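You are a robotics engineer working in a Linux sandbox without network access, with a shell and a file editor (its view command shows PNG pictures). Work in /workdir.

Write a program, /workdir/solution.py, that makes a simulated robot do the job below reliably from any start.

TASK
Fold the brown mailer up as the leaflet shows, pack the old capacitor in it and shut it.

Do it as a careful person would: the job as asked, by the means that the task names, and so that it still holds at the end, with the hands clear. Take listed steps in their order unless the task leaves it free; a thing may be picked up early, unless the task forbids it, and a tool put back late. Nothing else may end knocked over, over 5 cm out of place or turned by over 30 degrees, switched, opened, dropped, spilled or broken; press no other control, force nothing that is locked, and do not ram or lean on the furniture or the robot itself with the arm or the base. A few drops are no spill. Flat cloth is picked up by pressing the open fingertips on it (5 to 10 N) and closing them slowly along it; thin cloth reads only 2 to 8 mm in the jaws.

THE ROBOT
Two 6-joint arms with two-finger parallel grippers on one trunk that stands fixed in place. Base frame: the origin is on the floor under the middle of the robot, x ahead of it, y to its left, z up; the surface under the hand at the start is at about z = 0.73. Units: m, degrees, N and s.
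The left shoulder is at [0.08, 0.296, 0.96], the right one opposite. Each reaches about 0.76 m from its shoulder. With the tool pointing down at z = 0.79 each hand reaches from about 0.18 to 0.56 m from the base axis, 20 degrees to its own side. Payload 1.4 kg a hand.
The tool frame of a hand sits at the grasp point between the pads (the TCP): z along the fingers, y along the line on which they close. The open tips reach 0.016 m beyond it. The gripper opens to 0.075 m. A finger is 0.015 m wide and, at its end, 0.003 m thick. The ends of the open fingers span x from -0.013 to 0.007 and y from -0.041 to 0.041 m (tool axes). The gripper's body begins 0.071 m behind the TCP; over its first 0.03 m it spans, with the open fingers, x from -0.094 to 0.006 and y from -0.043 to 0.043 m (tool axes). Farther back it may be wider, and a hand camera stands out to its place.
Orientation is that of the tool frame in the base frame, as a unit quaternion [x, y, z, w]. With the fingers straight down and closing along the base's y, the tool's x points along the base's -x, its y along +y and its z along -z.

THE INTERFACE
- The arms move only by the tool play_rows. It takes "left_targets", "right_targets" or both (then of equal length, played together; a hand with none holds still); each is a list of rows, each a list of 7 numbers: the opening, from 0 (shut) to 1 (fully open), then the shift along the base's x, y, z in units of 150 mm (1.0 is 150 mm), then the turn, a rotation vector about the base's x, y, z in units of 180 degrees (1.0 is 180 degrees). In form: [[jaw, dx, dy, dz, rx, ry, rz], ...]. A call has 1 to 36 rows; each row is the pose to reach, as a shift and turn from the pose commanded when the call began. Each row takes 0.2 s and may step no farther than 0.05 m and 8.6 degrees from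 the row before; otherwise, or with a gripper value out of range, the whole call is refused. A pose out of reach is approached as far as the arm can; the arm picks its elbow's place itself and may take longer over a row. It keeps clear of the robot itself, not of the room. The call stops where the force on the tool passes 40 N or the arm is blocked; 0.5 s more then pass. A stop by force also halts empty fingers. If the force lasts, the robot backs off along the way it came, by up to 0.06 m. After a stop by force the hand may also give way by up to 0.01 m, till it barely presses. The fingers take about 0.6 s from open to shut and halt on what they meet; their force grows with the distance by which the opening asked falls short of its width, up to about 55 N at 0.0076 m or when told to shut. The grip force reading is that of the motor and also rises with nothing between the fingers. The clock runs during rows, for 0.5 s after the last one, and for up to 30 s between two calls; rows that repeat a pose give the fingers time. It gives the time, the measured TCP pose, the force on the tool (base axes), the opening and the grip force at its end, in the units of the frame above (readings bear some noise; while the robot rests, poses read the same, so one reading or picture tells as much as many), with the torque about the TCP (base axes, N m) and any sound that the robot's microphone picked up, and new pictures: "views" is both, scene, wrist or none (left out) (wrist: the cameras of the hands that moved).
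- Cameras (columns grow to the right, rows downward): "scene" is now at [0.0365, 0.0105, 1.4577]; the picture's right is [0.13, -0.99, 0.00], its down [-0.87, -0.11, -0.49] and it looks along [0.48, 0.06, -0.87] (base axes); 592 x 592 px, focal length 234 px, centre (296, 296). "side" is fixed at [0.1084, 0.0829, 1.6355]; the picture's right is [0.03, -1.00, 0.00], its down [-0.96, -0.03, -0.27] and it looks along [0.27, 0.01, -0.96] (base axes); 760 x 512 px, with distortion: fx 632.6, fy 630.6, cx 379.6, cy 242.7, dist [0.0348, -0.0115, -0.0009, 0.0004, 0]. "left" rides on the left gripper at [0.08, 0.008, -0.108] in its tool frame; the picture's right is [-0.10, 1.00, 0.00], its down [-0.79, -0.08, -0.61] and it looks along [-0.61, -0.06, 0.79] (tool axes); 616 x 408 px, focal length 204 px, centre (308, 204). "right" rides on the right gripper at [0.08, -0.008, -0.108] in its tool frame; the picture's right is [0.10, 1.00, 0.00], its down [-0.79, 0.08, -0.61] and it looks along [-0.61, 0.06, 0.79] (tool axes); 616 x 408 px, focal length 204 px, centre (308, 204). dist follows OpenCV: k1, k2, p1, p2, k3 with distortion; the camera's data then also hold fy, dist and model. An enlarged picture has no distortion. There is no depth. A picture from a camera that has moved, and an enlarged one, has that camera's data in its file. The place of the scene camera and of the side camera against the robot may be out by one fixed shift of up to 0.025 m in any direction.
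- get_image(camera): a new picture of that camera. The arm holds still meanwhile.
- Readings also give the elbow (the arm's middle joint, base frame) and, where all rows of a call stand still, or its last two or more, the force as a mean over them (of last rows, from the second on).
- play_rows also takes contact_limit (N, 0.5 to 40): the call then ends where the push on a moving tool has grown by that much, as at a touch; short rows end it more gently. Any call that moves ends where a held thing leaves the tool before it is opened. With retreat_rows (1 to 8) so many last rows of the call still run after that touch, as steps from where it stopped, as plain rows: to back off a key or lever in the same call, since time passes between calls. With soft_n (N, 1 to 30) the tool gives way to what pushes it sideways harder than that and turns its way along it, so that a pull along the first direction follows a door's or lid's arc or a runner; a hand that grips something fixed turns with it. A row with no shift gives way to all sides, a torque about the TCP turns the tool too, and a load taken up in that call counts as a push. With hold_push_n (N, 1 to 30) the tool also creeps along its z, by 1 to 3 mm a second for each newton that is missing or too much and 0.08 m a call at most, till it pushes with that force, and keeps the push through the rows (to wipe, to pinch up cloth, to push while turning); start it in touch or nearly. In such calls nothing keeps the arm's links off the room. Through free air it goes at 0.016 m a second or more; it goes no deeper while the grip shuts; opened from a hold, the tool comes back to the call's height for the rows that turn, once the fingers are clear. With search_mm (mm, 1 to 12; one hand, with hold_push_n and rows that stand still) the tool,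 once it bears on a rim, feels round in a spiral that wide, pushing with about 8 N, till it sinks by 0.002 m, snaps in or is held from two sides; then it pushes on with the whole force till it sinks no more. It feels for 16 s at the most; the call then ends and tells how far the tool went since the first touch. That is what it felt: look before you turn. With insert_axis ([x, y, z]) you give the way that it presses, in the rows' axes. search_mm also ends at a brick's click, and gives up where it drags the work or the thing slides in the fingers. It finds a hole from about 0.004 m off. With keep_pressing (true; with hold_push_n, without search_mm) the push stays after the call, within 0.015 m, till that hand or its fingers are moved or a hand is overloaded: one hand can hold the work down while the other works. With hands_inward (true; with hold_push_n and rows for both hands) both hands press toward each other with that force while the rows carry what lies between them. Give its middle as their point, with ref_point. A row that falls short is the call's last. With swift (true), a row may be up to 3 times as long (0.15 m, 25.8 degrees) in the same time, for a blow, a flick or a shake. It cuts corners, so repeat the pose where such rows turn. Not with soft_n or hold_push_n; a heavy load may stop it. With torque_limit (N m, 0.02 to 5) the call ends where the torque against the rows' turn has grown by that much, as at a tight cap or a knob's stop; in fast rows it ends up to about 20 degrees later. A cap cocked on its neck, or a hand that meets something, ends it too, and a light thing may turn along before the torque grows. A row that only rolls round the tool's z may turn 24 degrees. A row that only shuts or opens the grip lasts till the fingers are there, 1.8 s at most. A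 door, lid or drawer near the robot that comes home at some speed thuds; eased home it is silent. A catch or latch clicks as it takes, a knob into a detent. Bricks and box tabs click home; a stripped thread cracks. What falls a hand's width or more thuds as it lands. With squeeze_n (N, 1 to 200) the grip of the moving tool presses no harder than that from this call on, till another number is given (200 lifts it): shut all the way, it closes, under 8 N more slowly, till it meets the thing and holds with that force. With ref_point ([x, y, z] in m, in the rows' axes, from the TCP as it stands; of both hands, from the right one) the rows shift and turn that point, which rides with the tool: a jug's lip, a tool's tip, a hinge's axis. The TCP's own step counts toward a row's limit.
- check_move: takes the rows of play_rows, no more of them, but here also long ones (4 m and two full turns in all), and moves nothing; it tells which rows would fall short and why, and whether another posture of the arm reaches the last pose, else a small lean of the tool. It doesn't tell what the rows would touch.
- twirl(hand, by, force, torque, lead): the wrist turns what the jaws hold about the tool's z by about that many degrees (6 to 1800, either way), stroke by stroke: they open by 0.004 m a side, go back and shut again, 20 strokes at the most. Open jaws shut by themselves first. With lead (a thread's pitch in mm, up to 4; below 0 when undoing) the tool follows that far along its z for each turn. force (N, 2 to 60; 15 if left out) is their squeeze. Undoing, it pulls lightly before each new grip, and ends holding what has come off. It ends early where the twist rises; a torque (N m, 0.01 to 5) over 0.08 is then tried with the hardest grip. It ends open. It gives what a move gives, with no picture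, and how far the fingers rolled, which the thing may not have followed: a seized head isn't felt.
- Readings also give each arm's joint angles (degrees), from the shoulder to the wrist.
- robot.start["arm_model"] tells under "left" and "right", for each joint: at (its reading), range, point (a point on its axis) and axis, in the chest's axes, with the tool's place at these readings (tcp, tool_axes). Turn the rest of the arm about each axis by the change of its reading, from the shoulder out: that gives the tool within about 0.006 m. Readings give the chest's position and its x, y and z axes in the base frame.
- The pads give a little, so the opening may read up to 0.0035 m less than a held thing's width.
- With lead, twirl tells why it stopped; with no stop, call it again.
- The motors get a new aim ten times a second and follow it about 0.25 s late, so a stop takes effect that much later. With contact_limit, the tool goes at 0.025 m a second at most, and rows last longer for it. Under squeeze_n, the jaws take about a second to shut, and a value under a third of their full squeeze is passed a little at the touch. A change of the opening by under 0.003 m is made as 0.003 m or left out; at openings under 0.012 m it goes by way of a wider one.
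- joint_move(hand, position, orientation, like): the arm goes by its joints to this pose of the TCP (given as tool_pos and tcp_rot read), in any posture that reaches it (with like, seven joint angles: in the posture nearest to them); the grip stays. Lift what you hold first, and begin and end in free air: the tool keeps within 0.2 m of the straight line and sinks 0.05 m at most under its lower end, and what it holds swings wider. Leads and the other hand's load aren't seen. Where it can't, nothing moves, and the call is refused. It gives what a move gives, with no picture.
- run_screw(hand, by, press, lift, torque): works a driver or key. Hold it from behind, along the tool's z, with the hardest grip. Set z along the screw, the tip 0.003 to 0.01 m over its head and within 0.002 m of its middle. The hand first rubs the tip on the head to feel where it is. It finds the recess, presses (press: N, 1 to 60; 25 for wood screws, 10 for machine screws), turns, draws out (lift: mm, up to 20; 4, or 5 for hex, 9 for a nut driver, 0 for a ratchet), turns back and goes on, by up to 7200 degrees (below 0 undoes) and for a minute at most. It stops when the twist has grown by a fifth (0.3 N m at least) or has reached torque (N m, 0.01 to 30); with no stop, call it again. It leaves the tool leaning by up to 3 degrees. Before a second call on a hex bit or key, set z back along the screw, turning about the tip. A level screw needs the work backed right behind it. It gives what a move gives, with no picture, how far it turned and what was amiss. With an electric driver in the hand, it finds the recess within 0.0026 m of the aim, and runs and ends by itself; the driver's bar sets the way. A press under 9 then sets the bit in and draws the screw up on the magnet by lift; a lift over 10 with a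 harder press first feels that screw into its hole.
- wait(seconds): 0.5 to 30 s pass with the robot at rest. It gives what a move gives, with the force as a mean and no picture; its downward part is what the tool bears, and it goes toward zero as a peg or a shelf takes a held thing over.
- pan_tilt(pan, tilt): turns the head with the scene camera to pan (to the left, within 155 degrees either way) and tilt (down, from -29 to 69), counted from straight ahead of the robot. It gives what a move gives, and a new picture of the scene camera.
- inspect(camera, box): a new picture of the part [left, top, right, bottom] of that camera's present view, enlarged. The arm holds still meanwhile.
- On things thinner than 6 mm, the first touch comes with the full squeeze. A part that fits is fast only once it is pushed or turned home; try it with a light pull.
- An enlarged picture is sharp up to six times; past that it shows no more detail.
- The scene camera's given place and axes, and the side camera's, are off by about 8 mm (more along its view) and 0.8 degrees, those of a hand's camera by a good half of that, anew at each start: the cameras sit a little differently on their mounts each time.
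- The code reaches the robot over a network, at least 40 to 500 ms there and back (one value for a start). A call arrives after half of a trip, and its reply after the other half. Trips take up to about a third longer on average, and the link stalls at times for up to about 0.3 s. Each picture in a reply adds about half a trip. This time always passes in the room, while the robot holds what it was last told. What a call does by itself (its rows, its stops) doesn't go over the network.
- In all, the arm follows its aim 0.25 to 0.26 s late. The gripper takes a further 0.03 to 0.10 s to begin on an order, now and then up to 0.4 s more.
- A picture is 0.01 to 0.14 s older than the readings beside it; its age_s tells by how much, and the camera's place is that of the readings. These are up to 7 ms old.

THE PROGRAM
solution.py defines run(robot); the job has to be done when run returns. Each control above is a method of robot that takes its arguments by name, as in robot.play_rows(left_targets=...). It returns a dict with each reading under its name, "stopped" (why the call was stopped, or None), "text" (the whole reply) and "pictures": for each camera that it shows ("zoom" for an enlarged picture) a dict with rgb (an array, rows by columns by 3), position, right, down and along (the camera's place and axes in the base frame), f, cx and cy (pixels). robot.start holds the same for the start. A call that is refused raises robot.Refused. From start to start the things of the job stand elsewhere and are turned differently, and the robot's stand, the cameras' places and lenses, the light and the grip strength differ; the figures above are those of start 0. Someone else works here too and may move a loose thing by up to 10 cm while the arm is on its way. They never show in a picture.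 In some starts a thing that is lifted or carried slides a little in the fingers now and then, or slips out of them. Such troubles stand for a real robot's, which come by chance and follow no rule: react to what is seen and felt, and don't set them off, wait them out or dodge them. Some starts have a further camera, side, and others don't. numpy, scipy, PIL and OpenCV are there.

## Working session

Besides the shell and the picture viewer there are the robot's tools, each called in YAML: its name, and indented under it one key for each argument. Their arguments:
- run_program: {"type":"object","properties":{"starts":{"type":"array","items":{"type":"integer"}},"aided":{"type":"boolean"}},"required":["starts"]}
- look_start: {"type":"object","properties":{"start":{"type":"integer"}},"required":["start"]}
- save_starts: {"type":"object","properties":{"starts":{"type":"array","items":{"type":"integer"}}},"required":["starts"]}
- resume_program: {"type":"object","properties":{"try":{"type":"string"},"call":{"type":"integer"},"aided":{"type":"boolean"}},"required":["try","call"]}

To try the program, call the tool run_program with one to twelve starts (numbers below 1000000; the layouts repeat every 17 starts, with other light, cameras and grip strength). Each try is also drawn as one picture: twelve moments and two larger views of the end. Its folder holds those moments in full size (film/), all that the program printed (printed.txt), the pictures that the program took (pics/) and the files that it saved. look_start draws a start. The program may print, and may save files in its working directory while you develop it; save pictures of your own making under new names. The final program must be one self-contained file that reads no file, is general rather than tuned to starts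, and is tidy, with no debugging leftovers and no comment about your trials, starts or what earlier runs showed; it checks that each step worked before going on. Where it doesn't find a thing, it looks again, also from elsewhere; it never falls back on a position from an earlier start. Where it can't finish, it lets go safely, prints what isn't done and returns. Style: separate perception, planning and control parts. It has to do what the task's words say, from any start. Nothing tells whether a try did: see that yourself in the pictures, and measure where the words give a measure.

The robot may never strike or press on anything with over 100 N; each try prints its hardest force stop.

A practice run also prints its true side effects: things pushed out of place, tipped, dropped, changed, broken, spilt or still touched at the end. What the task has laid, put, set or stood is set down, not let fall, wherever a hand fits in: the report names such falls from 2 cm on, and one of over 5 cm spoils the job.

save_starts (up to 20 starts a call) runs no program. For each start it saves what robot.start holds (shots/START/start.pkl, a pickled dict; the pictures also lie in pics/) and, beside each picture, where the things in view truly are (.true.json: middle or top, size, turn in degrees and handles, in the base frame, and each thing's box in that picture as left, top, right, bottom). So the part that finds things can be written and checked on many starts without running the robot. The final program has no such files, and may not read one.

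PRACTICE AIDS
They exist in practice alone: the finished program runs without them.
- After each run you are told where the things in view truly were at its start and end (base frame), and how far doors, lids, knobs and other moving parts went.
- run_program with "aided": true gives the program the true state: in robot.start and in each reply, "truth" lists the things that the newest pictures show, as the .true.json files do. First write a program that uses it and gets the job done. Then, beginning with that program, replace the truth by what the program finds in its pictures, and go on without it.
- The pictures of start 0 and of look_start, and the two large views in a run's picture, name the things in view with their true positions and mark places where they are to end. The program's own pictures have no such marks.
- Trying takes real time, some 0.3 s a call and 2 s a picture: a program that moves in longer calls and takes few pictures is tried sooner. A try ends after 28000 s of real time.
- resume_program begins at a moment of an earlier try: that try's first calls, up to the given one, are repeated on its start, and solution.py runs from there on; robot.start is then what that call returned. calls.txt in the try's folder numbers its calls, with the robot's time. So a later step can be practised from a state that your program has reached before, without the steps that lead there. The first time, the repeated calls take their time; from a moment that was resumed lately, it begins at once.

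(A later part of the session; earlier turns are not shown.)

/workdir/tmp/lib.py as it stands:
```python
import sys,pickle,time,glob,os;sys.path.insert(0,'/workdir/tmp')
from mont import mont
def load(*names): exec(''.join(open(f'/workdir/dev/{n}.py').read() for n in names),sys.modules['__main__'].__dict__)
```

```bash
cd /workdir && cat dev/job.py dev/see.py dev/survey.py dev/can.py dev/calib.py dev/box.py
```

```text
def uncurled(B): return [flap for flap in INNER.values() if flap.angle(B.angles) < 12]
def curlable(B):
    """the flat side flaps that may be curled where the mailer lies"""
    least = -3 if is_near(B.f, B.stations[0], 40, 15) else 1 if is_near(B.f, B.stations[1], 28, 9) else 6
    return [flap for flap in uncurled(B) if best_stroke(B, flap, B.f, things=clutter(B))[0] >= least]
def route_of_mailer(B):
    """the stations that the mailer has yet to go to"""
    curling, walls, rest = B.stations
    if B.angles['back'] > 80 or any(B.angles[ear] > 40 for ear in EARS): return [rest]
    later = set(uncurled(B)) - set(curlable(B))
    return [walls, rest] if all(best_stroke(B, flap, walls)[0] >= 5 for flap in later) else [curling, walls, rest]
def clear_the_way(B):
    """the step that takes the capacitor out of the way of the mailer and the right hand, if it is in it"""
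    goals = route_of_mailer(B); first = [] if is_near(B.f, goals[0], 30, 10) else plan_slide(B, B.f, goals[0], ())[3] or []
    frames = [B.f] + first + goals + [f for a, b in zip(goals, goals[1:]) for f in ways_between(a, b)[0][1]]; up = {**B.angles, 'front': 90, 'back': 90}; P = outline(B.angles)
    keys = [goals[-1].key(k) for k in raise_side(up, 1).keys('in')]
    if len(goals) > 1: keys += [goals[-2].key(k) for k in raise_back(B.angles, TILTS['back']).keys()[:8]]
    score, tilt, place = parking(B, np.vstack([f.out(P) for f in frames]), keys); debug('parking', round(score)); B.cleared = B.can if score < -8 or not tilt else place
    if tilt and score >= -8: return 'moving the capacitor aside', lambda: park(B, tilt, place)
def bring(B, goal):
    """the next step in sliding the mailer to a station"""
    score, flap, frames, _ = plan_slide(B, B.f, goal, () if B.packed else clutter(B)); debug('bring', goal.t[:2], goal.yaw, round(score)); need(flap, 'the mailer cannot be slid to where the hands reach it')
    if flap.angle(B.angles) < STEEP: return 'curling a flap', lambda: curl(B, flap)
    return 'sliding the mailer', lambda: slide(B, flap, frames)
def push(B, make, T=None, **kw): return lambda: perform(B, fitted(B, make, T, **kw) if T else make())
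def wall_step(B):
    """the next step in raising the front and back walls"""
    A = B.angles
    if A['back'] > 86: return None
    if not B.cleared or norm(B.cleared.t - B.can.t) > 20:
        if step := clear_the_way(B): return step
    for flap in curlable(B): return 'curling a flap', lambda: curl(B, flap)
    goal = route_of_mailer(B)[0]
    if not is_near(B.f, goal, 28, 9) and A['back'] < 40: return bring(B, goal)
    if A['front'] < 86 and A['back'] < 40: return 'raising the front wall', lambda: curl(B, FRONT, 140 if A['front'] < 66 else 155)
    if A['tuck'] < 15 and A['back'] < 20: return 'curling a flap', lambda: curl(B, TUCK)
    return 'raising the back wall', push(B, lambda T: raise_back(A, T), TILTS['back'])
EARS = [(kind, s) for s in (-1, 1) for kind in ('back ear', 'front ear')]
def side_step(B):
    """the next step in folding in the ears and rolling the sides over them"""
    A = B.angles; todo = [s for s in (1, -1) if not locked(A, s)]
    raised = any(A['outer', s] > 30 for s in todo)
    if not B.packed and not is_near(B.f, B.stations[2], 30 if raised else 20, 9 if raised else 6): return bring(B, B.stations[2])
    if not todo: return None
    for ear in EARS:
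        if A[ear] < 72 and A['outer', ear[1]] < 30: return 'folding the ears', push(B, lambda T: fold_ear(A, ear, T), TILTS[ear[0]])
    for wall in ('front', 'back'):
        if A[wall] < 86 and len(todo) == 2 and B.tries['setting the walls upright'] < 5: return 'setting the walls upright', push(B, lambda: nudge(A, wall))
    s = todo[0]
    if A['outer', s] < 30 and INNER[s].angle(A) < 85: return 'raising the sides', push(B, lambda: raise_side(A, s))
    return 'rolling the sides', push(B, lambda: RollSide(A, s))
def lid_step(B):
    """the next step in packing the capacitor and shutting the lid"""
    A = B.angles
    if not B.packed: return 'packing the capacitor', lambda: pack(B)
    if A['lid'] > 86: return None
    x, y, _ = B.f.into(B.can.t)
    for s in (-1, 1):
        if A['wing', s] < 80 and A['lid'] < 30: return 'folding the wings', push(B, lambda T: fold_wing(A, s, T), {**TILTS['wing'], 'hold': (s * x, y) + TILTS['wing']['hold'][2:]})
    if A['tuck'] < 48 and A['lid'] < 30: return 'folding the tuck flap', push(B, lambda T: fold_tuck(A, T), TILTS['fold tuck'], tip=48)
    return 'shutting the lid', push(B, lambda: shut_lid(A, TILTS['shut']))
TRIES = {'curling a flap': 14, 'sliding the mailer': 10, 'raising the front wall': 8, 'folding the ears': 9, 'setting the walls upright': 6, 'rolling the sides': 6, 'folding the wings': 5}
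def back_off(B):
    """let go of whatever the hands hold or press, and draw them back"""
    if B.held is not None:
        try: still_held(B); put_back(B)
        except Failed as why: debug('  putting back:', why); B.held = None
    for h in sorted(HANDS, key=lambda h: h != B.busy):
        a = B.A[h]; key = a.now(); w = min(OPEN, a.opening + 14 * (a.opening > 1.5))
        if key.p[2] > TABLE + 200: continue
        for way in (UP - key.R[:, 2], UP, a.inward(key.p)):
            try: reach(B, h, *[free_key(key.p + d * way / norm(way), key.R, w) for d in (0, 1, 70)], step=12); break
            except Failed as why: debug('  backing off:', why)
        a.adrift = True
def work(B, phase):
    while step := phase(B):
        what, act = step; B.tries[what] += 1; need(B.tries[what] <= TRIES.get(what, 4), what); debug_step(B, what)
        try: act()
        except Failed as why: debug('FAILED', why); back_off(B)
        sense(B)
def run(robot):
    B = debug_bot(robot); B.tries = Counter(); B.cleared = None
    try:
        if not B.stations: calibrate(B)
        sense(B)
        for phase in (wall_step, side_step, lid_step)[B.phase:]: work(B, phase); B.phase += 1
    except Failed as why:
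        print('Not done:', why)
    finally: debug_end(B)
def lookup(image, uv, outside=np.nan):
    flat = uv.reshape(-1, uv.shape[-2], 2).astype('f4')
    return cv2.remap(image, flat, None, cv2.INTER_LINEAR, borderMode=cv2.BORDER_CONSTANT, borderValue=(outside,) * 4).reshape(uv.shape[:-1] + image.shape[2:])
class View:
    """a picture and the place of its camera; `brown` is bright on card and about zero on all that is grey, white or black"""
    def __init__(s, pic, pos, axes):
        s.pos = pos; s.axes = axes; s.f = pic['f']; s.centre = vec(pic['cx'], pic['cy']) - .5
        s.rgb = cv2.GaussianBlur(pic['rgb'].astype('f4'), (0, 0), .7); small = cv2.resize(s.rgb, None, fx=.125, fy=.125, interpolation=cv2.INTER_AREA).reshape(-1, 3)
        small = small[small[:, 1] > .6 * np.median(small[:, 1])]; s.cast = np.percentile(small[:, 0] / (small[:, 2] + 1), 15)
        s.brown = (s.rgb[..., 0] - s.cast * s.rgb[..., 2]) / np.percentile(small[:, 0], 60)
    def project(s, P):
        d = (P - s.pos) @ s.axes; return d[..., :2] / np.maximum(d[..., 2:], 1) * s.f + s.centre
    def scale(s, P): return s.f / np.maximum((P - s.pos) @ s.axes[:, 2], 1)
    def move(s, x, about):
        Q = expm(x[3:]); s.pos = about + Q @ (s.pos - about) + x[:3]; s.axes = Q @ s.axes
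    def flow(s, P, n):
        """how fast a point's image moves along n as the point moves along each axis"""
        d = (P - s.pos) @ s.axes; z = np.maximum(d[..., 2:], 1)
        return np.concatenate([n, -(n * d[..., :2]).sum(-1, keepdims=True) / z], -1) @ s.axes.T * s.f / z
def rim_samples(outline, step):
    """points along an anticlockwise outline, with their tangents"""
    A = np.array(outline, float); P = []; T = []
    for a, b in zip(A, np.roll(A, -1, 0)):
        L = norm(b - a); n = int(round(L / step))
        if L > 5: P += [a + (b - a) * (1 + (L - 2) * (k + .5) / n) / L for k in range(n)]; T += [(b - a) / L] * n
    return np.c_[P, np.zeros(len(P))], np.c_[T, np.zeros(len(P))]
def blank_map():
    """which panel lies where on the flat blank, in squares of 0.5 mm"""
    labels = np.full((1200, 1200), -1, 'i2')
    for i, panel in enumerate(PANELS.values()): cv2.fillPoly(labels, [np.round((np.array(panel[3]) + 300) * 16 - 4).astype('i4')], i, shift=3)
    return labels
BLANK = blank_map()
def panel_at(P):
    i = np.clip((P[..., :2] + 300) * 2, 0, 1199).astype(int); return BLANK[i[..., 1], i[..., 0]]
SLOTS = [[(sx * 87.2 + a, sy * 28.3 + b) for a, b in ((-2.3, -11.2), (-2.3, 11.2), (2.3, 11.2), (2.3, -11.2))] for sx in (1, -1) for sy in (1, -1)]
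def blank_rim():
    P, T = [np.vstack(v) for v in zip(*[rim_samples(outline, 4) for outline in [v[3] for v in PANELS.values()] + SLOTS])]; N = cross(T, UP)
    free = (panel_at(P + 3 * N) < 0) & (panel_at(P + 6 * N) < 0) | (np.arange(len(P)) >= len(P) - 48)
    return P[free] + 3 * UP, T[free], N[free]
RIM = blank_rim()
def peak(g):
    """place and height of each row's maximum"""
    k = np.clip(g.argmax(1), 1, g.shape[1] - 2); i = np.arange(len(g)); a, m, c = g[i, k - 1], g[i, k], g[i, k + 1]
    return k + np.clip((a - c) / np.minimum(a - 2 * m + c, -1e-6) / 2, -.5, .5), np.where(m >= np.maximum(a, c), m, 0)
def across_edge(view, P, T, N):
    """image points of edge samples and the outward normals there"""
    uv = view.project(P); t = view.project(P + T) - uv; n = t[..., ::-1] * (1, -1) / np.maximum(np.linalg.norm(t, axis=-1, keepdims=True), 1e-6)
    return uv, n * np.sign((n * (view.project(P + N) - uv)).sum(-1, keepdims=True))
def place_camera(view, frame, reaches=(45, 45, 30, 20, 12, 8, 5, 3, 3)):
    """move a view's camera till the rim of the flat blank matches; gives the share of the rim that does"""
    P, T, N = frame.out(RIM[0]), RIM[1] @ frame.R.T, RIM[2] @ frame.R.T
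    for reach in reaches:
        uv, n = across_edge(view, P, T, N); way = np.arange(-reach - 1.5, reach + 1.6, .5); b = lookup(view.brown, uv[:, None] + way[:, None] * n[:, None])
        k, height = peak(np.nan_to_num(b[:, :-6] - b[:, 6:]) * np.exp(-(way[3:-3] / reach) ** 2 / 2)); off = k / 2 - reach
        seen = (height > .08) & (lookup(view.rgb[..., 0], (uv + (off[:, None] + 7) * n)[None])[0] > 45)
        g = -view.flow(P, n); J = np.c_[g, cross(P - view.pos, g)]; x = np.zeros(6); prior = (reach / 5 / vec(15, 15, 15, .08, .08, .08)) ** 2
        for spread in (3, 2, 1.5, 1, 1, 1):
            w = seen / (1 + ((off - J @ x) / (spread * max(.5, reach / 8))) ** 2) ** 2; x = np.linalg.solve(J.T * w @ J + np.diag(prior), J.T * w @ off)
        view.move(x, view.pos)
    return (seen & (abs(off - J @ x) < 1.2)).mean()
class Grid:
    """level cells over the table"""
    def __init__(s, low, high, cell):
        s.low = vec(*low); s.cell = cell; s.x, s.y = np.meshgrid(*[np.arange(a, b, cell) for a, b in zip(low, high)], indexing='ij')
    def seen(s, view, image, z=TABLE): return lookup(image, view.project(np.stack([s.x, s.y, z + 0 * s.x], -1)), 0)
    def read(s, image, P):
        i = np.clip(np.round((P[..., :2] - s.low) / s.cell).astype(int), 0, np.array(image.shape) - 1); return image[i[..., 0], i[..., 1]]
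    def size(s, mm): n = int(mm / s.cell) | 1; return np.ones((n, n), 'u1')
AREA = Grid((100, -650), (1000, 800), 4)
def find_blank(view):
    """rough place of the flat blank, and how well it matches (0 to 1)"""
    brown = AREA.seen(view, view.brown); card = np.clip(brown / np.percentile(brown, 98) * 2 - .4, 0, 1).astype('f4'); patch = Grid((-300, -300), (301, 301), AREA.cell); best = (-1,)
    card = cv2.copyMakeBorder(card, *[len(patch.x) // 2] * 4, cv2.BORDER_CONSTANT)
    for yaw in range(-180, 180, 3):
        inside = (panel_at(np.stack([patch.x, patch.y, 0 * patch.x], -1) @ Rz(yaw)) >= 0).astype('f4'); ring = cv2.dilate(inside, patch.size(50)) - inside
        score = cv2.matchTemplate(card, inside / inside.sum() - ring / ring.sum(), cv2.TM_CCORR); i = np.unravel_index(score.argmax(), score.shape)
        best = max(best, (float(score[i]), AREA.x[i], AREA.y[i], yaw))
    return Frame(vec(*best[1:3], TABLE), best[3]), best[0]
def whiteness(view): return np.minimum(view.rgb[..., 0] / view.cast, view.rgb[..., 2])
def find_can(view, z=TABLE, near=None, reach=140):
    """the capacitor's can, by its bright top"""
    grid = Grid((130, -520), (700, 450), 2) if near is None else Grid(near[:2] - reach, near[:2] + reach, 2)
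    white = grid.seen(view, whiteness(view), z + 31); ground = cv2.medianBlur(white.astype('u1'), 71).astype('f4'); best = (2.5, None)
    for share in (1.25, 1.45, 1.8, 2.4):
        mask = cv2.morphologyEx(((white > share * ground) & (white > 40)).astype('u1'), cv2.MORPH_CLOSE, grid.size(7)); mask = cv2.morphologyEx(mask, cv2.MORPH_OPEN, grid.size(7))
        for outline in cv2.findContours(mask, cv2.RETR_EXTERNAL, cv2.CHAIN_APPROX_NONE)[0]:
            (j, i), size, turn = cv2.minAreaRect(outline); fill = cv2.contourArea(outline) / max(size[0] * size[1], 1); width, length = (np.sort(size) + 1) * grid.cell
            misfit = np.hypot(np.hypot((length - 83) / 7, (width - 45) / 5), (1 - fill) / .15)
            if misfit < best[0]: best = misfit, Frame(vec(*(grid.low + vec(i, j) * grid.cell), z), wrap(90 * (size[0] > size[1]) - turn))
    return best[1]
class Room:
    """the table's near and right edges, and what stands at the back of it"""
    def __init__(s, near=200., right=-280., taken=AREA.x > 590):
        s.near = near; s.right = right; s.free = cv2.distanceTransform((~(taken | (AREA.y < right - 140))).astype('u1'), cv2.DIST_L2, 5) * AREA.cell
    def gap(s, P): return AREA.read(s.free, P)
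    def on_table(s, P): return np.minimum(P[..., 0] - s.near, P[..., 1] - s.right)
def survey_room(view, blank, can):
    colour = np.log(AREA.seen(view, view.rgb) + 10); cells = np.stack([AREA.x, AREA.y, 0 * AREA.x], -1)
    loose = (cv2.dilate((panel_at(blank.into(cells)) >= 0).astype('u1'), AREA.size(22)) > 0) | (np.linalg.norm(cells[..., :2] - can.t[:2], axis=-1) < 90)
    steps = [abs(np.roll(colour, 1, axis) - np.roll(colour, -1, axis)).max(-1) for axis in (0, 1)]
    def edge(axis, lines, before, least, unseen):
        step = np.ma.median(np.ma.array(steps[axis], mask=loose | ~lines), 1 - axis).filled(0); places = (AREA.x[:, 0], AREA.y[0])[axis]
        return places[(step > least) & (places < before)].max(initial=unseen) - AREA.cell
    near = edge(0, abs(AREA.y - 50) < 280, blank.t[0] - 30, .12, 190); right = edge(1, abs(AREA.x - near - 200) < 170, -150, .06, -450)
    rough = ((np.hypot(*steps) > .16) & (AREA.x > near + 330) & (AREA.y > right + 25) & ~loose).astype('u1')
    _, blob, stats, _ = cv2.connectedComponentsWithStats(cv2.morphologyEx(rough, cv2.MORPH_CLOSE, AREA.size(30)))
    return Room(near, right, np.maximum.accumulate((blob > 0) & (stats[blob, cv2.CC_STAT_AREA] > 60), 0))
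def can_key(can, tilt, w, up=0., force=0.):
    """the jaws across the capacitor; tilt is (lean, beta, flip)"""
    R = grip(90, *tilt); low = (finger_ends(w or 52) @ R.T)[:, 2].min()
    return can.key(Key(vec(0, 0, max(20, 4 - low) + up), R, w, force * UP, (0, 0, 0), ZERO))
def finger_ends(w): return np.array([(x, side * w / 2, 16) for x in (6, -7) for side in (1, -1)])
< truncated lines 202-226 >
...x in np.arange(max(230, B.room.near + 34), 620, 15) for y in np.arange(B.room.right + 34, -120, 15) for yaw in range(0, 180, 30)]
    places = sorted(((min(room(f), 20) / 2 - norm(f.t - B.can.t) / 60 - max(0, np.hypot(f.t[0] - 60, f.t[1] + 300) - 450) / 20, f) for f in places), key=lambda o: -o[0])[:25]
    picks = sorted(((picking(B, t), t) for t in can_tilts((0, -9, 9, -17, 17))), reverse=True)[:8]; best = (-99, None, None)
    for (worth, f), (pick, tilt), half in product(places, picks, (0, 180)):
        if worth + min(pick, 6) <= best[0]: continue
        place = Frame(f.t, f.yaw + half); score = worth + min(pick, handy(place, [(0,) + tilt[1:]])[0], 6) - abs(wrap(place.yaw - B.can.yaw)) / 100
        if score > best[0]: best = score, tilt, place
    return best
def carry(B, key): move(B, 'right', key); still_held(B); B.settle('right')
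def set_down(B, can, tilt):
    """lower the held capacitor onto the table, from just above its place"""
    reach(B, 'right', can_key(can, tilt, 0, 6, 3), *[can_key(can, tilt, 0, -2, -1)] * 2, step=10); B.held = None; B.can = can
    reach(B, 'right', *[can_key(can, tilt, OPEN)] * 3, can_key(can, tilt, OPEN, 60))
def park(B, tilt, place):
    debug('park', tilt, place.t[:2], place.yaw); can = pick_up(B, tilt); level = (0,) + tilt[1:]
    reach(B, 'right', can_key(can, tilt, 0, 22, 3)); carry(B, can_key(place, level, 0, 22, 3)); set_down(B, place, level)
def pack(B):
    h = 'right'; cloud = B.f.out(box_cloud(B.angles)); lean = Rx(11)
    def inside(turn, tilt, w, up, force=0):
        return B.f.key(Key(vec(0, 1, 28) + up * (lean @ UP), lean @ grip(turn + 90, 0, *tilt[1:]), w, force * UP, (0, 0, 0), ZERO))
    def worth(o):
        turn, tilt = o; keys = [inside(turn, tilt, 59, up) for up in (0, 70)]; placing = min(rate(B, h, keys, Frame()), rate(B, h, keys, Frame(), cloud) + 38)
        return min(picking(B, tilt), placing - awkwardness(tilt)) - abs(wrap(B.f.yaw + turn - B.can.yaw)) / 100
    turn, tilt = max(product((0, 180), can_tilts((0, -9, 9))), key=worth); debug('pack', turn, tilt, round(worth((turn, tilt)))); need(worth((turn, tilt)) > -6, 'the capacitor is out of reach')
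    can = pick_up(B, tilt); reach(B, h, can_key(can, tilt, 0, 40, 3)); near = inside(turn, tilt, 0, 72, 3); near.p = near.p + B.f.R @ vec(70, -45, 0)
    carry(B, near); reach(B, h, inside(turn, tilt, 0, 66, 3), step=15); B.settle(h); still_held(B); show(B, 'over', h)
    reach(B, h, *[inside(turn, tilt, 0, up, force) for up, force in ((12, 3), (2, 2), (-1, -1))], step=10); show(B, 'down', h)
    need(B.tip(h, (0, 0, 0))[2] < 40, 'the capacitor does not go into the mailer'); B.held = None
    reach(B, h, *[inside(turn, tilt, 59, 0)] * 3, inside(turn, tilt, 59, 75), step=15); B.can = Frame(B.f.out((0, 0, 3)), B.f.yaw); B.packed = True
def put_back(B):
    """return a capacitor that is still held to where it was picked up"""
    can, tilt = B.picked; key = B.A['right'].now()
    reach(B, 'right', Key(vec(*key.p[:2], max(key.p[2], TABLE + 95)), key.R, 0., 3 * UP, (0, 0, 0), ZERO), step=12); carry(B, can_key(can, tilt, 0, 22, 3)); set_down(B, can, tilt)
def look(B, camera, P, margin=25):
    """an enlarged picture of the points P"""
    arm = B.A.get(camera); lens = B.pics[camera]; pos, axes = arm.camera(arm.q) if arm else B.head; size = lens['rgb'].shape[1::-1]
    d = (P - pos) @ axes; uv = d[:, :2] / np.maximum(d[:, 2:], 20) * lens['f'] + (lens['cx'], lens['cy'])
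    low = np.clip(uv.min(0) - margin, 0, np.subtract(size, 60)); box = np.r_[low, np.clip(uv.max(0) + margin, low + 60, size)]
    pic = B.call('inspect', camera=camera, box=box.astype(int).tolist())['pictures']['zoom']; q = arm and arm.joints_of(pic)
    view = View(pic, *(arm.camera(q) if arm else B.head)); view.joints = q; debug_keep(view, camera, pic); return view
def look_at_table(B): return look(B, 'scene', np.array([(x, y, TABLE) for x in (150, 850) for y in (-520, 650)]), 0)
ERRORS = vec(.5, .4, .4, 2.5, 2, 2.5, 12, 6, 6, .5, .7, 4, 4, 4, .4, .4, .4)
def fit_arms(B, blank, views):
    """correct both arms so that their cameras are where the views, placed against the blank, were taken; gives the blank's true place"""
    upright = {h: B.A[h].drawn.ik(vec(400, 150 * SIDES[h], 800), DOWN, B.A[h].q)[0] for h in HANDS}
    def place(x): return Frame(blank.t + (*x[:2], 0), blank.yaw + x[2])
    def misfit(x):
        out = [x[:3] / BLANK_SPREAD]
        for (h, a), errors in zip(B.A.items(), x[3:].reshape(2, -1)):
            a.correct(errors); tip = (TIP - a.mount[0]) @ a.mount[1]; out += [errors / ERRORS, (a.K.fk(upright[h] + a.off)[0] - a.drawn.fk(upright[h])[0]) / 5]
            for view in views[h]:
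                pos, axes = a.camera(view.joints)
                out += [(pos + axes @ tip - place(x).out(blank.into(view.pos + view.axes @ tip))) / .6, np.degrees(logm(axes @ (Rz(x[2]) @ view.axes).T)) / .2]
        return np.concatenate(out)
    x = least_squares(misfit, np.zeros(37), loss='soft_l1', f_scale=2.5, x_scale=np.r_[BLANK_SPREAD, ERRORS, ERRORS], diff_step=None, max_nfev=25).x; left = misfit(x)
    debug('arms', f'rms {left.std():.2f} max {abs(left).max():.1f}', x[:3].round(1), x[3:].reshape(2, -1)[:, :9].round(1).tolist())
    for a in B.A.values(): a.reach = Reach(a); a.resync(); a.adrift = True
    need(left.std() < 2, 'the hand cameras do not agree on the mailer'); return place(x)
BLANK_SPREAD = vec(25, 25, 2)
def spot_things(B):
    """find the flat blank, the capacitor and the free part of the table with the head's camera"""
    for pan, tilt in ((5, 60), (15, 54), (-8, 56)):
        B.head = camera_of(B.call('pan_tilt', pan=pan, tilt=tilt)['pictures']['scene']); table = look_at_table(B); B.f, match = find_blank(table)
        if match < .5: continue
        debug_fix(B); view = look(B, 'scene', B.f.out(RIM[0]), 15)
        if place_camera(view, B.f) < .5: continue
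        table.pos, table.axes = B.head = view.pos, view.axes; B.can = find_can(table)
        if B.can: B.room = survey_room(table, B.f, B.can); return table
    raise Failed('the flat mailer or the capacitor is not to be seen')
def calibrate(B):
    """learn where the hands truly are, from their cameras' pictures of the flat blank"""
    for h in HANDS: B.jm(h, ASIDE[h].p, ASIDE[h].R)
    table = spot_things(B); views = {h: [] for h in HANDS}
    for h in HANDS:
        for key in calibration_poses(B, h, 7):
            move(B, h, key); B.call('wait', seconds=.5); view = look(B, h, B.f.out(RIM[0]), 30)
            if place_camera(view, B.f) > .5: views[h].append(view)
        move(B, h, ASIDE[h]); debug(h, len(views[h]), 'views'); need(len(views[h]) >= 4, f'the {h} camera does not see the mailer')
    again = look(B, 'scene', B.f.out(RIM[0]), 15); need(place_camera(again, B.f) > .5 and norm((B.f.t - again.pos) @ again.axes - (B.f.t - table.pos) @ table.axes) < 4, 'the mailer was moved')
    blank = fit_arms(B, B.f, views); table.pos, table.axes = B.head = blank.out(B.f.into(table.pos)), Rz(blank.yaw - B.f.yaw) @ table.axes
    B.can = Frame(blank.out(B.f.into(B.can.t)), B.can.yaw + blank.yaw - B.f.yaw); B.f = blank; B.room = survey_room(table, B.f, B.can); B.stations = stations(B)
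    debug('room', B.room.near, B.room.right, [(f.t[:2].round().tolist(), f.yaw) for f in B.stations])
TABLE = 730.
def mirrored(half): return half + [(-x, y) for x, y in half[::-1]]
def panel_table():
    """name -> (parent, point on the crease, direction from the crease into the panel, outline), all on the flat blank"""
    T = {'floor': (None, None, None, mirrored([(93.3, -54), (93.3, 54)])),
         'front': ('floor', (0, -54), (0, -1), mirrored([(0.1, -95), (5.5, -96.3), (9.3, -100), (10.6, -105.2), (90, -105.2), (90, -54)])),
         'back': ('floor', (0, 54), (0, 1), mirrored([(90, 54), (90, 105)])),
         'lid': ('back', (0, 105), (0, 1), mirrored([(82.5, 105), (82.5, 209.8)])),
         'tuck': ('lid', (0, 209.8), (0, 1), mirrored([(78, 209.8), (78, 233), (76.3, 241.4), (71.6, 248.6), (64.4, 253.3), (56, 255)]))}
    ear = [(90, 57.5), (136, 57.5), (140, 62), (140, 88), (115.5, 102.3), (90, 103.5)]
    for s in (1, -1):
        for name, parent, x, pts in (
                ('front ear', 'front', 90, [(x, -y) for x, y in ear[::-1]]), ('back ear', 'back', 90, ear),
                ('outer', 'floor', 93.3, [(93.3, -55.5), (144.3, -55.5), (144.3, 55.5), (93.3, 55.5)]),
                ('top', ('outer', s), 144.3, [(144.3, -52), (151.2, -52), (151.2, 52), (144.3, 52)]),
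                ('inner', ('top', s), 151.2, [(151.2, -52), (201, -49), (201, -38), (204, -37), (204, -20), (201, -19), (201, 19), (204, 20), (204, 37), (201, 38), (201, 49), (151.2, 52)]),
                ('wing', 'lid', 81.7, [(81.7, 108), (92, 110), (103.4, 119.1), (115.3, 134.7), (124.5, 152), (124.5, 188.7), (81.7, 203.9)])):
            T[name, s] = (parent, (s * x, 0), (s, 0), [(s * a, b) for a, b in pts][::s])
    return T
PANELS = panel_table()
CREASES = [n for n in PANELS if n != 'floor']
def placements(angles):
    """name -> (R, t) that takes a flat-blank point (z = 0 at mid-thickness) into the box frame"""
    out = {}
    for name, (parent, at, way, _) in PANELS.items():
        if parent is None: out[name] = (np.eye(3), vec(0, 0, 1.5)); continue
        R, t = out[parent]; c = vec(*at, 0); Q = spin(vec(way[1], -way[0], 0), np.radians(angles.get(name, 0)))
        out[name] = (R @ Q, t + R @ (c - Q @ c))
    return out
def panel_cloud(outline, step=7):
    P = np.array(outline, float); pts = []
    for a, b in zip(P, np.roll(P, -1, 0)):
        n = int(np.ceil(norm(b - a) / step)); pts += [a + (b - a) * k / n for k in range(n)]
    lo, hi = P.min(0), P.max(0)
    pts += [(x, y) for x in np.arange(lo[0] + 6, hi[0], 12) for y in np.arange(lo[1] + 6, hi[1], 12) if cv2.pointPolygonTest(P.astype('f4'), (x, y), False) > 0]
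    return np.c_[np.array(pts), np.zeros(len(pts))]
CLOUDS = {n: panel_cloud(v[3]) for n, v in PANELS.items()}
def box_cloud(angles, names=None):
    return np.vstack([CLOUDS[n] @ R.T + t for n, (R, t) in placements(angles).items() if names is None or n in names])
def hand_gap(P, w, tip=-100.):
    """rough distance from points in the tool frame to the hand; fingers count only behind z = -tip"""
    x, y, z = P[..., 0], abs(P[..., 1]), P[..., 2]; u = 16 - z
    thick = np.minimum(3 + np.maximum(0.13 * u, 3.5 + 0.43 * (u - 27)), 25)
    side = np.maximum(7 + 0.8 * u, 48 + 1.84 * (u - 51))
    finger = np.max([x - 6, (-x - side) * np.where(u > 51, .48, .78), -x - 94, w / 2 - y, y - w / 2 - thick, -u, u - 87, tip - u], 0)
    body = np.max([x - 6, -x - 94, y - 47, z + 71, -z - 103], 0)
    motor = np.maximum(np.hypot(x + 44, y) - 36, np.maximum(z + 100, -z - 200))
    stalk = np.max([x - 90, -x, y - 14, z + 103, -z - 130], 0)
    camera = np.sqrt((x - 86) ** 2 + y ** 2 + (z + 116) ** 2) - 26
    return np.min([finger, body, motor, stalk, camera], 0)
def hand_balls():
    """(x, y, z, radius) that cover the hand behind the fingers"""
    B = [(x, y, -86, 17) for x in (-80, -44, -8) for y in (-33, 0, 33)] + [(-44, 0, z, 36) for z in (-125, -165)] + [(x, 0, -116, 14) for x in (15, 40, 60)] + [(86, 0, -116, 24)]
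    return np.array(B + [(-8, 0, -15, 14), (-20, 0, -42, 26), (-65, 0, -62, 22)], float)
BALLS = hand_balls()
class Reach:
    """closed-form kinematics for many poses at once"""
    def __init__(s, arm):
        K = arm.drawn; P, q = K.pt, K.at; s.base = vec(*P[0][:2], P[1][2]) + arm.K.pt[0] - P[0]; s.lim = np.degrees(K.lim + arm.off[:, None])
        s.r0 = np.hypot(*(P[1] - P[0])[:2]); s.l1 = norm(P[2] - P[1]); s.l2 = norm(P[3] - P[2])
        W = P[4] + K.ax[4] * ((P[5] - P[4]) @ K.ax[4]); s.l3 = norm(W - P[3]); s.w = (W - K.tcp) @ K.R
        d = P[3] - P[2]; s.bend = q[1] + q[2] - np.arctan2(np.hypot(d[0], d[1]), d[2]); s.side = np.sign(K.ax[0][2])
    def solve(s, p, R):
        W = p + R @ s.w; d = W - s.base; q1 = np.arctan2(d[:, 1], d[:, 0]); o = 0 * q1
        r = np.stack([np.cos(q1), np.sin(q1), o], 1); t = np.stack([-np.sin(q1), np.cos(q1), o], 1); z = R[:, :, 2]
        phi = np.arctan2((z * r).sum(1), z[:, 2]) % (2 * np.pi); q5 = np.arccos(np.clip((z * t).sum(1), -1, 1))
        e = r * np.sin(phi)[:, None] + UP * np.cos(phi)[:, None]; x0 = r * np.cos(phi)[:, None] - UP * np.sin(phi)[:, None]
        q6 = np.arctan2((R[:, :, 0] * cross(z, x0)).sum(1), (R[:, :, 0] * x0).sum(1))
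        J4 = W - s.l3 * e; a = ((J4 - s.base) * r).sum(1) - s.r0; b = J4[:, 2] - s.base[2]; D = np.hypot(a, b)
        g = np.arccos(np.clip((D ** 2 - s.l1 ** 2 - s.l2 ** 2) / (2 * s.l1 * s.l2), -1, 1))
        q2 = np.arctan2(a, b) - np.arctan2(s.l2 * np.sin(g), s.l1 + s.l2 * np.cos(g)); q3 = g + s.bend
        q = np.degrees(np.stack([s.side * q1, q2, q3, phi - q2 - q3, np.pi / 2 + s.side * (q5 - np.pi / 2), s.side * q6], 1))
        margin = np.minimum(np.minimum(q - s.lim[:, 0], s.lim[:, 1] - q).min(1), (s.l1 + s.l2 - 12 - D) / 3)
        margin = np.minimum(margin, 68 - abs(q[:, 4] - 90))
        E = s.base + r * (s.r0 + s.l1 * np.sin(q2))[:, None] + UP * (s.l1 * np.cos(q2))[:, None]
        n = r * -np.cos(phi)[:, None] + UP * np.sin(phi)[:, None]
        arm = np.stack([E + (J4 - E) * k for k in (0, .25, .5, .75, 1)] + [W + 45 * n], 1)
        hand = p[:, None] + BALLS[:, :3] @ R.transpose(0, 2, 1)
        upper = np.stack([s.base + (E - s.base) * k for k in (0, .25, .5)], 1)
        margin = np.minimum(margin, ((np.linalg.norm(hand[:, :, None] - upper[:, None], axis=-1).min(2) - BALLS[:, 3]).min(1) - 88) / 2)
        return q, margin, np.concatenate([hand, arm], 1)
    def jacobian(s, q, p, R, tip):
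        """the tip's speed for each joint"""
        a = np.radians(q[:, 0]) * s.side; q2 = np.radians(q[:, 1:2]); phi = np.radians(q[:, 1:4].sum(1))[:, None]
        r = np.stack([np.cos(a), np.sin(a), 0 * a], 1); t = cross(UP, r); W = p + R @ s.w; S = s.base + s.r0 * r
        e = r * np.sin(phi) + UP * np.cos(phi); n = r * np.cos(phi) - UP * np.sin(phi)
        joints = [(s.base, s.side * UP), (S, t), (S + s.l1 * (r * np.sin(q2) + UP * np.cos(q2)), t), (W - s.l3 * e, t), (W, s.side * n), (W, s.side * R[:, :, 2])]
        return np.stack([cross(axis, tip - point) for point, axis in joints], 1)
RADII = np.r_[BALLS[:, 3], 50, 45, 45, 42, 42, 38]
def poses(keys, frame):
    return frame.out(np.array([k.tcp() for k in keys])), frame.R @ np.array([k.R for k in keys])
def room_gap(room, C):
    """clearance of the arm's balls from the table, and from the robot's own platform and what stands about"""
    n = len(BALLS) - 3; table = (C[:, :n, 2] - RADII[:n]).min(1) - TABLE
    d = np.maximum(np.stack([C[..., 0] - 150, C[..., 2] - 895], -1), 0)
    return table, (np.minimum(np.linalg.norm(d, axis=-1), room.gap(C) + 15 + np.where(C[..., 1] > room.right, .3 * (C[..., 2] - TABLE), 0)) - RADII).min(1)
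def arms_gap(A, B):
    return (np.linalg.norm(A[:, :, None] - B[:, None], axis=-1) - RADII[:, None] - RADII).min((1, 2))
```

```bash
cd /workdir && cat tmp/d0.py tmp/d3.py tmp/ev.sh; ls tmp | tr '\n' ' '; ls runs | tail -30 | tr '\n' ' '
```

```text
from lib import *
load(*'core box see survey plan crease slide push can ops calib job dbg'.split())
def stream(f):
    with open(f,'rb') as h:
        while True:
            try: yield pickle.load(h)
            except EOFError: return
def mkview(v):
    pic=dict(rgb=cv2.imdecode(v['png'],1),f=v['f'],cx=v['cx'],cy=v['cy']); V=View(pic,v['pos'].copy(),v['axes'].copy()); V.raw=pic['rgb']; V.camera=v['camera']; return V
def draw(V,f,angles,col=(0,255,0),im=None):
    im=V.raw[...,::-1].copy() if im is None else im
    for n,(R,t) in placements(angles).items():
        P=np.c_[np.array(PANELS[n][3]),np.zeros(len(PANELS[n][3]))]@R.T+t; uv=V.project(f.out(P))
        cv2.polylines(im,[np.round(uv*8).astype('i4')],True,col,1,cv2.LINE_AA,3)
    return im
load('shape')
def sights(d):
    out=[]
    for v in d['views']:
        pic=dict(rgb=cv2.imdecode(v['png'],1),f=v['f'],cx=v['cx'],cy=v['cy']); V=Sight(pic,v['pos'].copy(),v['axes'].copy()); V.raw=pic['rgb']; c=v['camera']
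        if c=='scene': blind=blind_spots(V,balls=[d['hands'][h][3] for h in HANDS])
        else: p,R,w,_=d['hands'][c]; blind=blind_spots(V,Key(p,R,w))
        V.blind=blind; out.append(V.prepare(blind,.3 if c=='scene' else 1.5))
    return out
def errs(sh,d):
    T=d['truth']; f=Frame(*T['f']); return f.into(sh.frame.t)[:2],wrap(sh.frame.yaw-f.yaw),{k:sh.angles[k]-a for k,a in T['angles'].items()}
def picture(views,sh,out='a.png',k=1):
    ims=[]
    for V in views:
        im=V.raw[...,::-1].copy(); im=np.clip(im*(140/np.percentile(im,80)),0,255).astype('u1'); im[V.blind]//=2; im=cv2.resize(im,None,fx=k,fy=k,interpolation=cv2.INTER_CUBIC)
        for (panel,P,uv,n),col in ((sh.outer_edges(V),(0,255,0)),(sh.inner_edges(V),(0,0,255))):
            for u in uv: cv2.circle(im,tuple(np.round(((u+.5)*k-.5)*8).astype(int)),6,col,-1,cv2.LINE_AA,3)
        ims.append(im)
    return ims
exec(open('d0.py').read())
D=list(stream(f'/workdir/runs/{sys.argv[1]}/data.pkl')); ims=[]
for i in map(int,sys.argv[2:]):
    d=D[i]; t0=time.time(); V=sights(d); t1=time.time(); p=d['prior']; sh,sd=fit_mailer(V,Frame(*p['f']),p['angles'],p['loose']); e=errs(sh,d)
    print(i,d['step'],f'{t1-t0:.1f} {time.time()-t1:.1f}s',fmt(e[0],1),f'{e[1]:.1f}',' '.join(f'{SHORT[k]}={d["truth"]["angles"][k]:.0f}{a:+.0f}' for k,a in e[2].items() if abs(a)>1.5))
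    ims+=picture(V,sh)
mont(ims,'a.png',3)
cd /workdir/tmp; export OMP_NUM_THREADS=1 OPENBLAS_NUM_THREADS=1
ls ../runs | grep -E "^(${1:-07[67]})_" | xargs -P2 -n1 python3 d5.py | sort -s -k1,1 > ev.txt; wc -l ev.txt
a.png b.png c1.py c2.py c3.py c4.py c5.py c6.py cal.pkl cal2.pkl chk.py d0.py d1.py d1.txt d2.py d2.txt d3.py d4.py d5.py dry.py dry0.txt dry1.txt dry10.txt dry11.txt dry12.txt dry13.txt dry14.txt dry15.txt dry16.txt dry2.txt dry3.txt dry4.txt dry5.txt dry6.txt dry7.txt dry8.txt dry9.txt ev.sh ev.txt ev_076_start0.pkl ev_076_start1.pkl ev_076_start12.pkl ev_076_start2.pkl ev_076_start4.pkl ev_076_start5.pkl ev_077_start20.pkl ev_077_start21.pkl ev_077_start22.pkl ev_077_start23.pkl ev_077_start24.pkl ev_077_start25.pkl ev_077_start26.pkl ev_077_start27.pkl ev_077_start28.pkl ev_077_start30.pkl ev_077_start32.pkl ev_077_start34.pkl geo.py keep.py l1 l2 lead.py lib.py mont.py o1.py o2.py o3.py o4.py o5.py o6.py opt.py p1.py p2.py p3.py p4.py p5.py p6.py p7.py p8.py r1.py res.npy rooms.pkl t1.py t2.py t3.py t4.py t5.py t6.py t7.py t8.py t9.py w.py 069_start46 070_start12 071_start12 072_start12 073_start12 074_start12 075_start1 075_start11 075_start14 075_start16 075_start4 075_start9 076_start0 076_start1 076_start12 076_start2 076_start4 076_start5 077_start20 077_start21 077_start22 077_start23 077_start24 077_start25 077_start26 077_start27 077_start28 077_start30 077_start32 077_start34 
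```

```bash
cd /workdir && sed -n 1,32p dev/can.py; cat tmp/d5.py tmp/lib.py; cat tmp/ev.txt | cut -c1-220 | head -60
```

```text
def can_key(can, tilt, w, up=0., force=0.):
    """the jaws across the capacitor; tilt is (lean, beta, flip)"""
    R = grip(90, *tilt); low = (finger_ends(w or 52) @ R.T)[:, 2].min()
    return can.key(Key(vec(0, 0, max(20, 4 - low) + up), R, w, force * UP, (0, 0, 0), ZERO))
def finger_ends(w): return np.array([(x, side * w / 2, 16) for x in (6, -7) for side in (1, -1)])
def can_tilts(leans=(0,)): return list(product(leans, range(-40, 41, 10), (1, -1)))
def awkwardness(tilt): return abs(tilt[0]) / 3 + abs(tilt[1]) / 15
def picking(B, tilt):
    raised = box_cloud(B.angles); raised = B.f.out(raised[raised[:, 2] > 6]); keys = [can_key(B.can, tilt, 70, up, force) for up, force in ((0, 0), (60, 3))]
    return min(rate(B, 'right', keys, Frame(), raised if len(raised) else None), 10) - awkwardness(tilt)
def pick_up(B, tilt):
    """grip the capacitor, having looked at it again from just above"""
    h = 'right'; a = B.A[h]; make_way(B, h, [can_key(B.can, tilt, OPEN, 60)]); move(B, h, can_key(B.can, tilt, OPEN, 60))
    seen = can_from_hand(B); need(seen and norm(seen.t - B.can.t) < 12, 'the capacitor is not where it was'); turn = wrap(2 * (seen.yaw - B.can.yaw)) / 2
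    need(abs(turn) < 12, 'the capacitor has been turned'); B.can = can = Frame(seen.t, B.can.yaw + turn); w = OPEN if tilt[0] == 0 else 68
    reach(B, h, can_key(can, tilt, w, 25)); B.settle(h); reach(B, h, can_key(can, tilt, w), step=10); reach(B, h, can_key(can, tilt, 0), squeeze_n=30); shut_jaws(B, h, 58)
    need(44 < a.opening < 58, 'the jaws missed the capacitor'); key = can_key(can, tilt, 0)
    B.held = (can.out(CAN[::2]) - key.p) @ key.R; B.picked = can, tilt; B.can = None; return can
def reach(B, h, *keys, step=25, **kw): return B.send({h: B.A[h].commands(fill(B.A[h].key, keys, step))}, **kw)
def still_held(B):
    if B.A['right'].opening < 44: B.held = None; raise Failed('the capacitor slipped out of the jaws')
def parking(B, swept, hands):
    """(score, tilt, place) for moving the capacitor clear of the points swept by the mailer and of the right hand's keys; no tilt if it may stay"""
    tree = cKDTree(swept[:, :2]); p, R = poses(hands, Frame()); w = np.array([k.w for k in hands])[:, None]
    def room(can):
        P = can.out(CAN); gap = min(tree.query(P[:, :2])[0].min() - 18, B.room.gap(P).min() - 15, B.room.on_table(P).min() - 4, B.room.on_table(can.t) - 32)
        return gap if gap < -10 else min(gap, hand_gap((P - p[:, None]) @ R, w).min() - 12)
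    def handy(can, tilts): return max((min(rate(B, 'right', [can_key(can, t, 70, up, 3) for up in (0, 60)], Frame()), 10) - awkwardness(t), t) for t in tilts)
    if room(B.can) > 0 and handy(B.can, can_tilts())[0] > 4: return 10, None, B.can
    places = [Frame(vec(x, y, TABLE), yaw) for x in np.arange(max(230, B.room.near + 34), 620, 15) for y in np.arange(B.room.right + 34, -120, 15) for yaw in range(0, 180, 30)]
    places = sorted(((min(room(f), 20) / 2 - norm(f.t - B.can.t) / 60 - max(0, np.hypot(f.t[0] - 60, f.t[1] + 300) - 450) / 20, f) for f in places), key=lambda o: -o[0])[:25]
    picks = sorted(((picking(B, t), t) for t in can_tilts((0, -9, 9, -17, 17))), reverse=True)[:8]; best = (-99, None, None)
exec(open('d0.py').read())
TOL={'front':2.5,'back':2.5,'lid':3,'tuck':4,'wing':5,'front ear':7,'back ear':7,'outer':4,'inner':6}
for run in sys.argv[1:]:
    prev=None; out=[]
    for i,d in enumerate(stream(f'/workdir/runs/{run}/data.pkl')):
        p=d['prior']; A=dict(p['angles']); f=Frame(*p['f']); T=d['truth']
        if prev:
            A.update({k:a for k,a in prev.angles.items() if k not in p['loose']})
            if 'slid' not in d['step']: f=prev.frame
        V=sights(d); sh,sd=fit_mailer(V,f,A,p['loose']); prev=sh; e=errs(sh,d); E=e[2]; TA=T['angles']; bad=[]
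        for s in (1,-1):
            if ('inner',s) in E: E['inner',s]+=sh.angles['top',s]-TA.get(('top',s),d['got'][1]['top',s])
            E.pop(('top',s),0)
        if norm(e[0])>2.5 or abs(e[1])>1: bad.append(f'pos {fmt(e[0],1)} {e[1]:.1f}')
        bad+=[f'{SHORT[k]}={TA[k]:.0f}{a:+.0f}' for k,a in E.items() if abs(a)>TOL[k if k in TOL else k[0]] and not(k[0]=='wing' and TA.get('lid',0)>70)]
        if bad: print(run[2:].replace('_start','/'),i,d['step'][:14],*bad,f"t{T['tilt']}" if T['tilt'] else '',flush=True)
        out.append((i,d['step'],e,TA,sd,dict(sh.angles)))
    pickle.dump(out,open(f'ev_{run}.pkl','wb'))
import sys,pickle,time,glob,os;sys.path.insert(0,'/workdir/tmp')
from mont import mont
def load(*names): exec(''.join(open(f'/workdir/dev/{n}.py').read() for n in names),sys.modules['__main__'].__dict__)
6/1 7 sliding the ma row=-0-4 
6/1 27 rolling the si pos 30.2,89.2 98.0 bw=89-12 low=51+39 liw=73+74 t89
6/2 5 curling a flap fw=54+3 
6/2 23 rolling the si rfe=87+9 row=52-5 
6/2 26 rolling the si lfe=87+10 
6/2 27 rolling the si liw=7+168 
6/2 28 raising the si liw=8+64 
6/2 29 rolling the si pos 0.3,-50.4 67.4 bw=88-5 l=-8+10 tf=26+11 rlw=0-20 low=52+38 liw=78+104 t129
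6/4 29 rolling the si riw=75+81 
6/4 30 setting the wa riw=75+82 
6/4 31 setting the wa riw=75+82 
6/4 32 setting the wa riw=75+85 
6/4 33 setting the wa riw=75+80 
6/4 36 rolling the si rfe=86+11 riw=77+77 
6/5 14 sliding the ma pos -57.4,-33.2 -34.0 bw=97+22 l=2-7 rfe=-10-24 rbe=-35+8 row=0-13 riw=48+49 lbe=-35+72 low=1+96 liw=25+64 llw=-0+125 t130
6/5 15 sliding the ma pos -43.4,-43.9 -50.8 fw=96-39 bw=79+43 l=-2-9 tf=-52+163 rbe=-26+8 riw=47+14 lfe=-13+56 lbe=-35+72 low=1+92 liw=25+57 llw=-0+125 t143
6/5 16 sliding the ma pos -15.5,21.5 5.7 bw=-5+131 l=-1-14 row=-2-13 riw=37-8 rlw=-0+13 lfe=-17+65 lbe=-35-34 low=-1+57 liw=20-39 llw=-0-25 t166
6/5 17 sliding the ma pos -10.4,19.9 5.7 bw=-8+137 rfe=-17+55 rbe=-27-8 riw=34-16 rlw=-0+8 lfe=-17+67 lbe=-35-45 low=-1+56 liw=20-52 llw=-1-14 t165
6/5 18 sliding the ma pos -9.7,-6.0 5.6 l=-1-26 rfe=-17+55 rbe=-27-15 riw=34-23 rlw=-0+6 lfe=-17+69 lbe=-35-46 low=-1+55 liw=20-57 llw=-1-11 t165
6/5 19 sliding the ma pos -9.5,-8.0 4.0 l=-0+46 tf=-51+67 rbe=-27-22 row=-3+10 riw=34-31 rlw=-0+144 lfe=-17+117 lbe=-35-46 low=-1+54 liw=20-60 llw=-1-23 t165
6/5 20 sliding the ma pos -9.8,-7.4 5.3 l=-1+45 tf=-51+68 rbe=-27-17 row=-3+13 riw=33-26 rlw=-0+144 lfe=-17+113 lbe=-35-48 low=-1+53 liw=20-56 llw=-1-17 t165
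7/28 31 shutting the l tf=88+26 
7/32 25 folding the wi tf=25+5 
7/32 26 folding the wi lbe=-70+160 
7/32 27 folding the wi lbe=-70+160 
7/32 31 shutting the l lbe=-71+161 
7/32 32 shutting the l lbe=-71+161 
```

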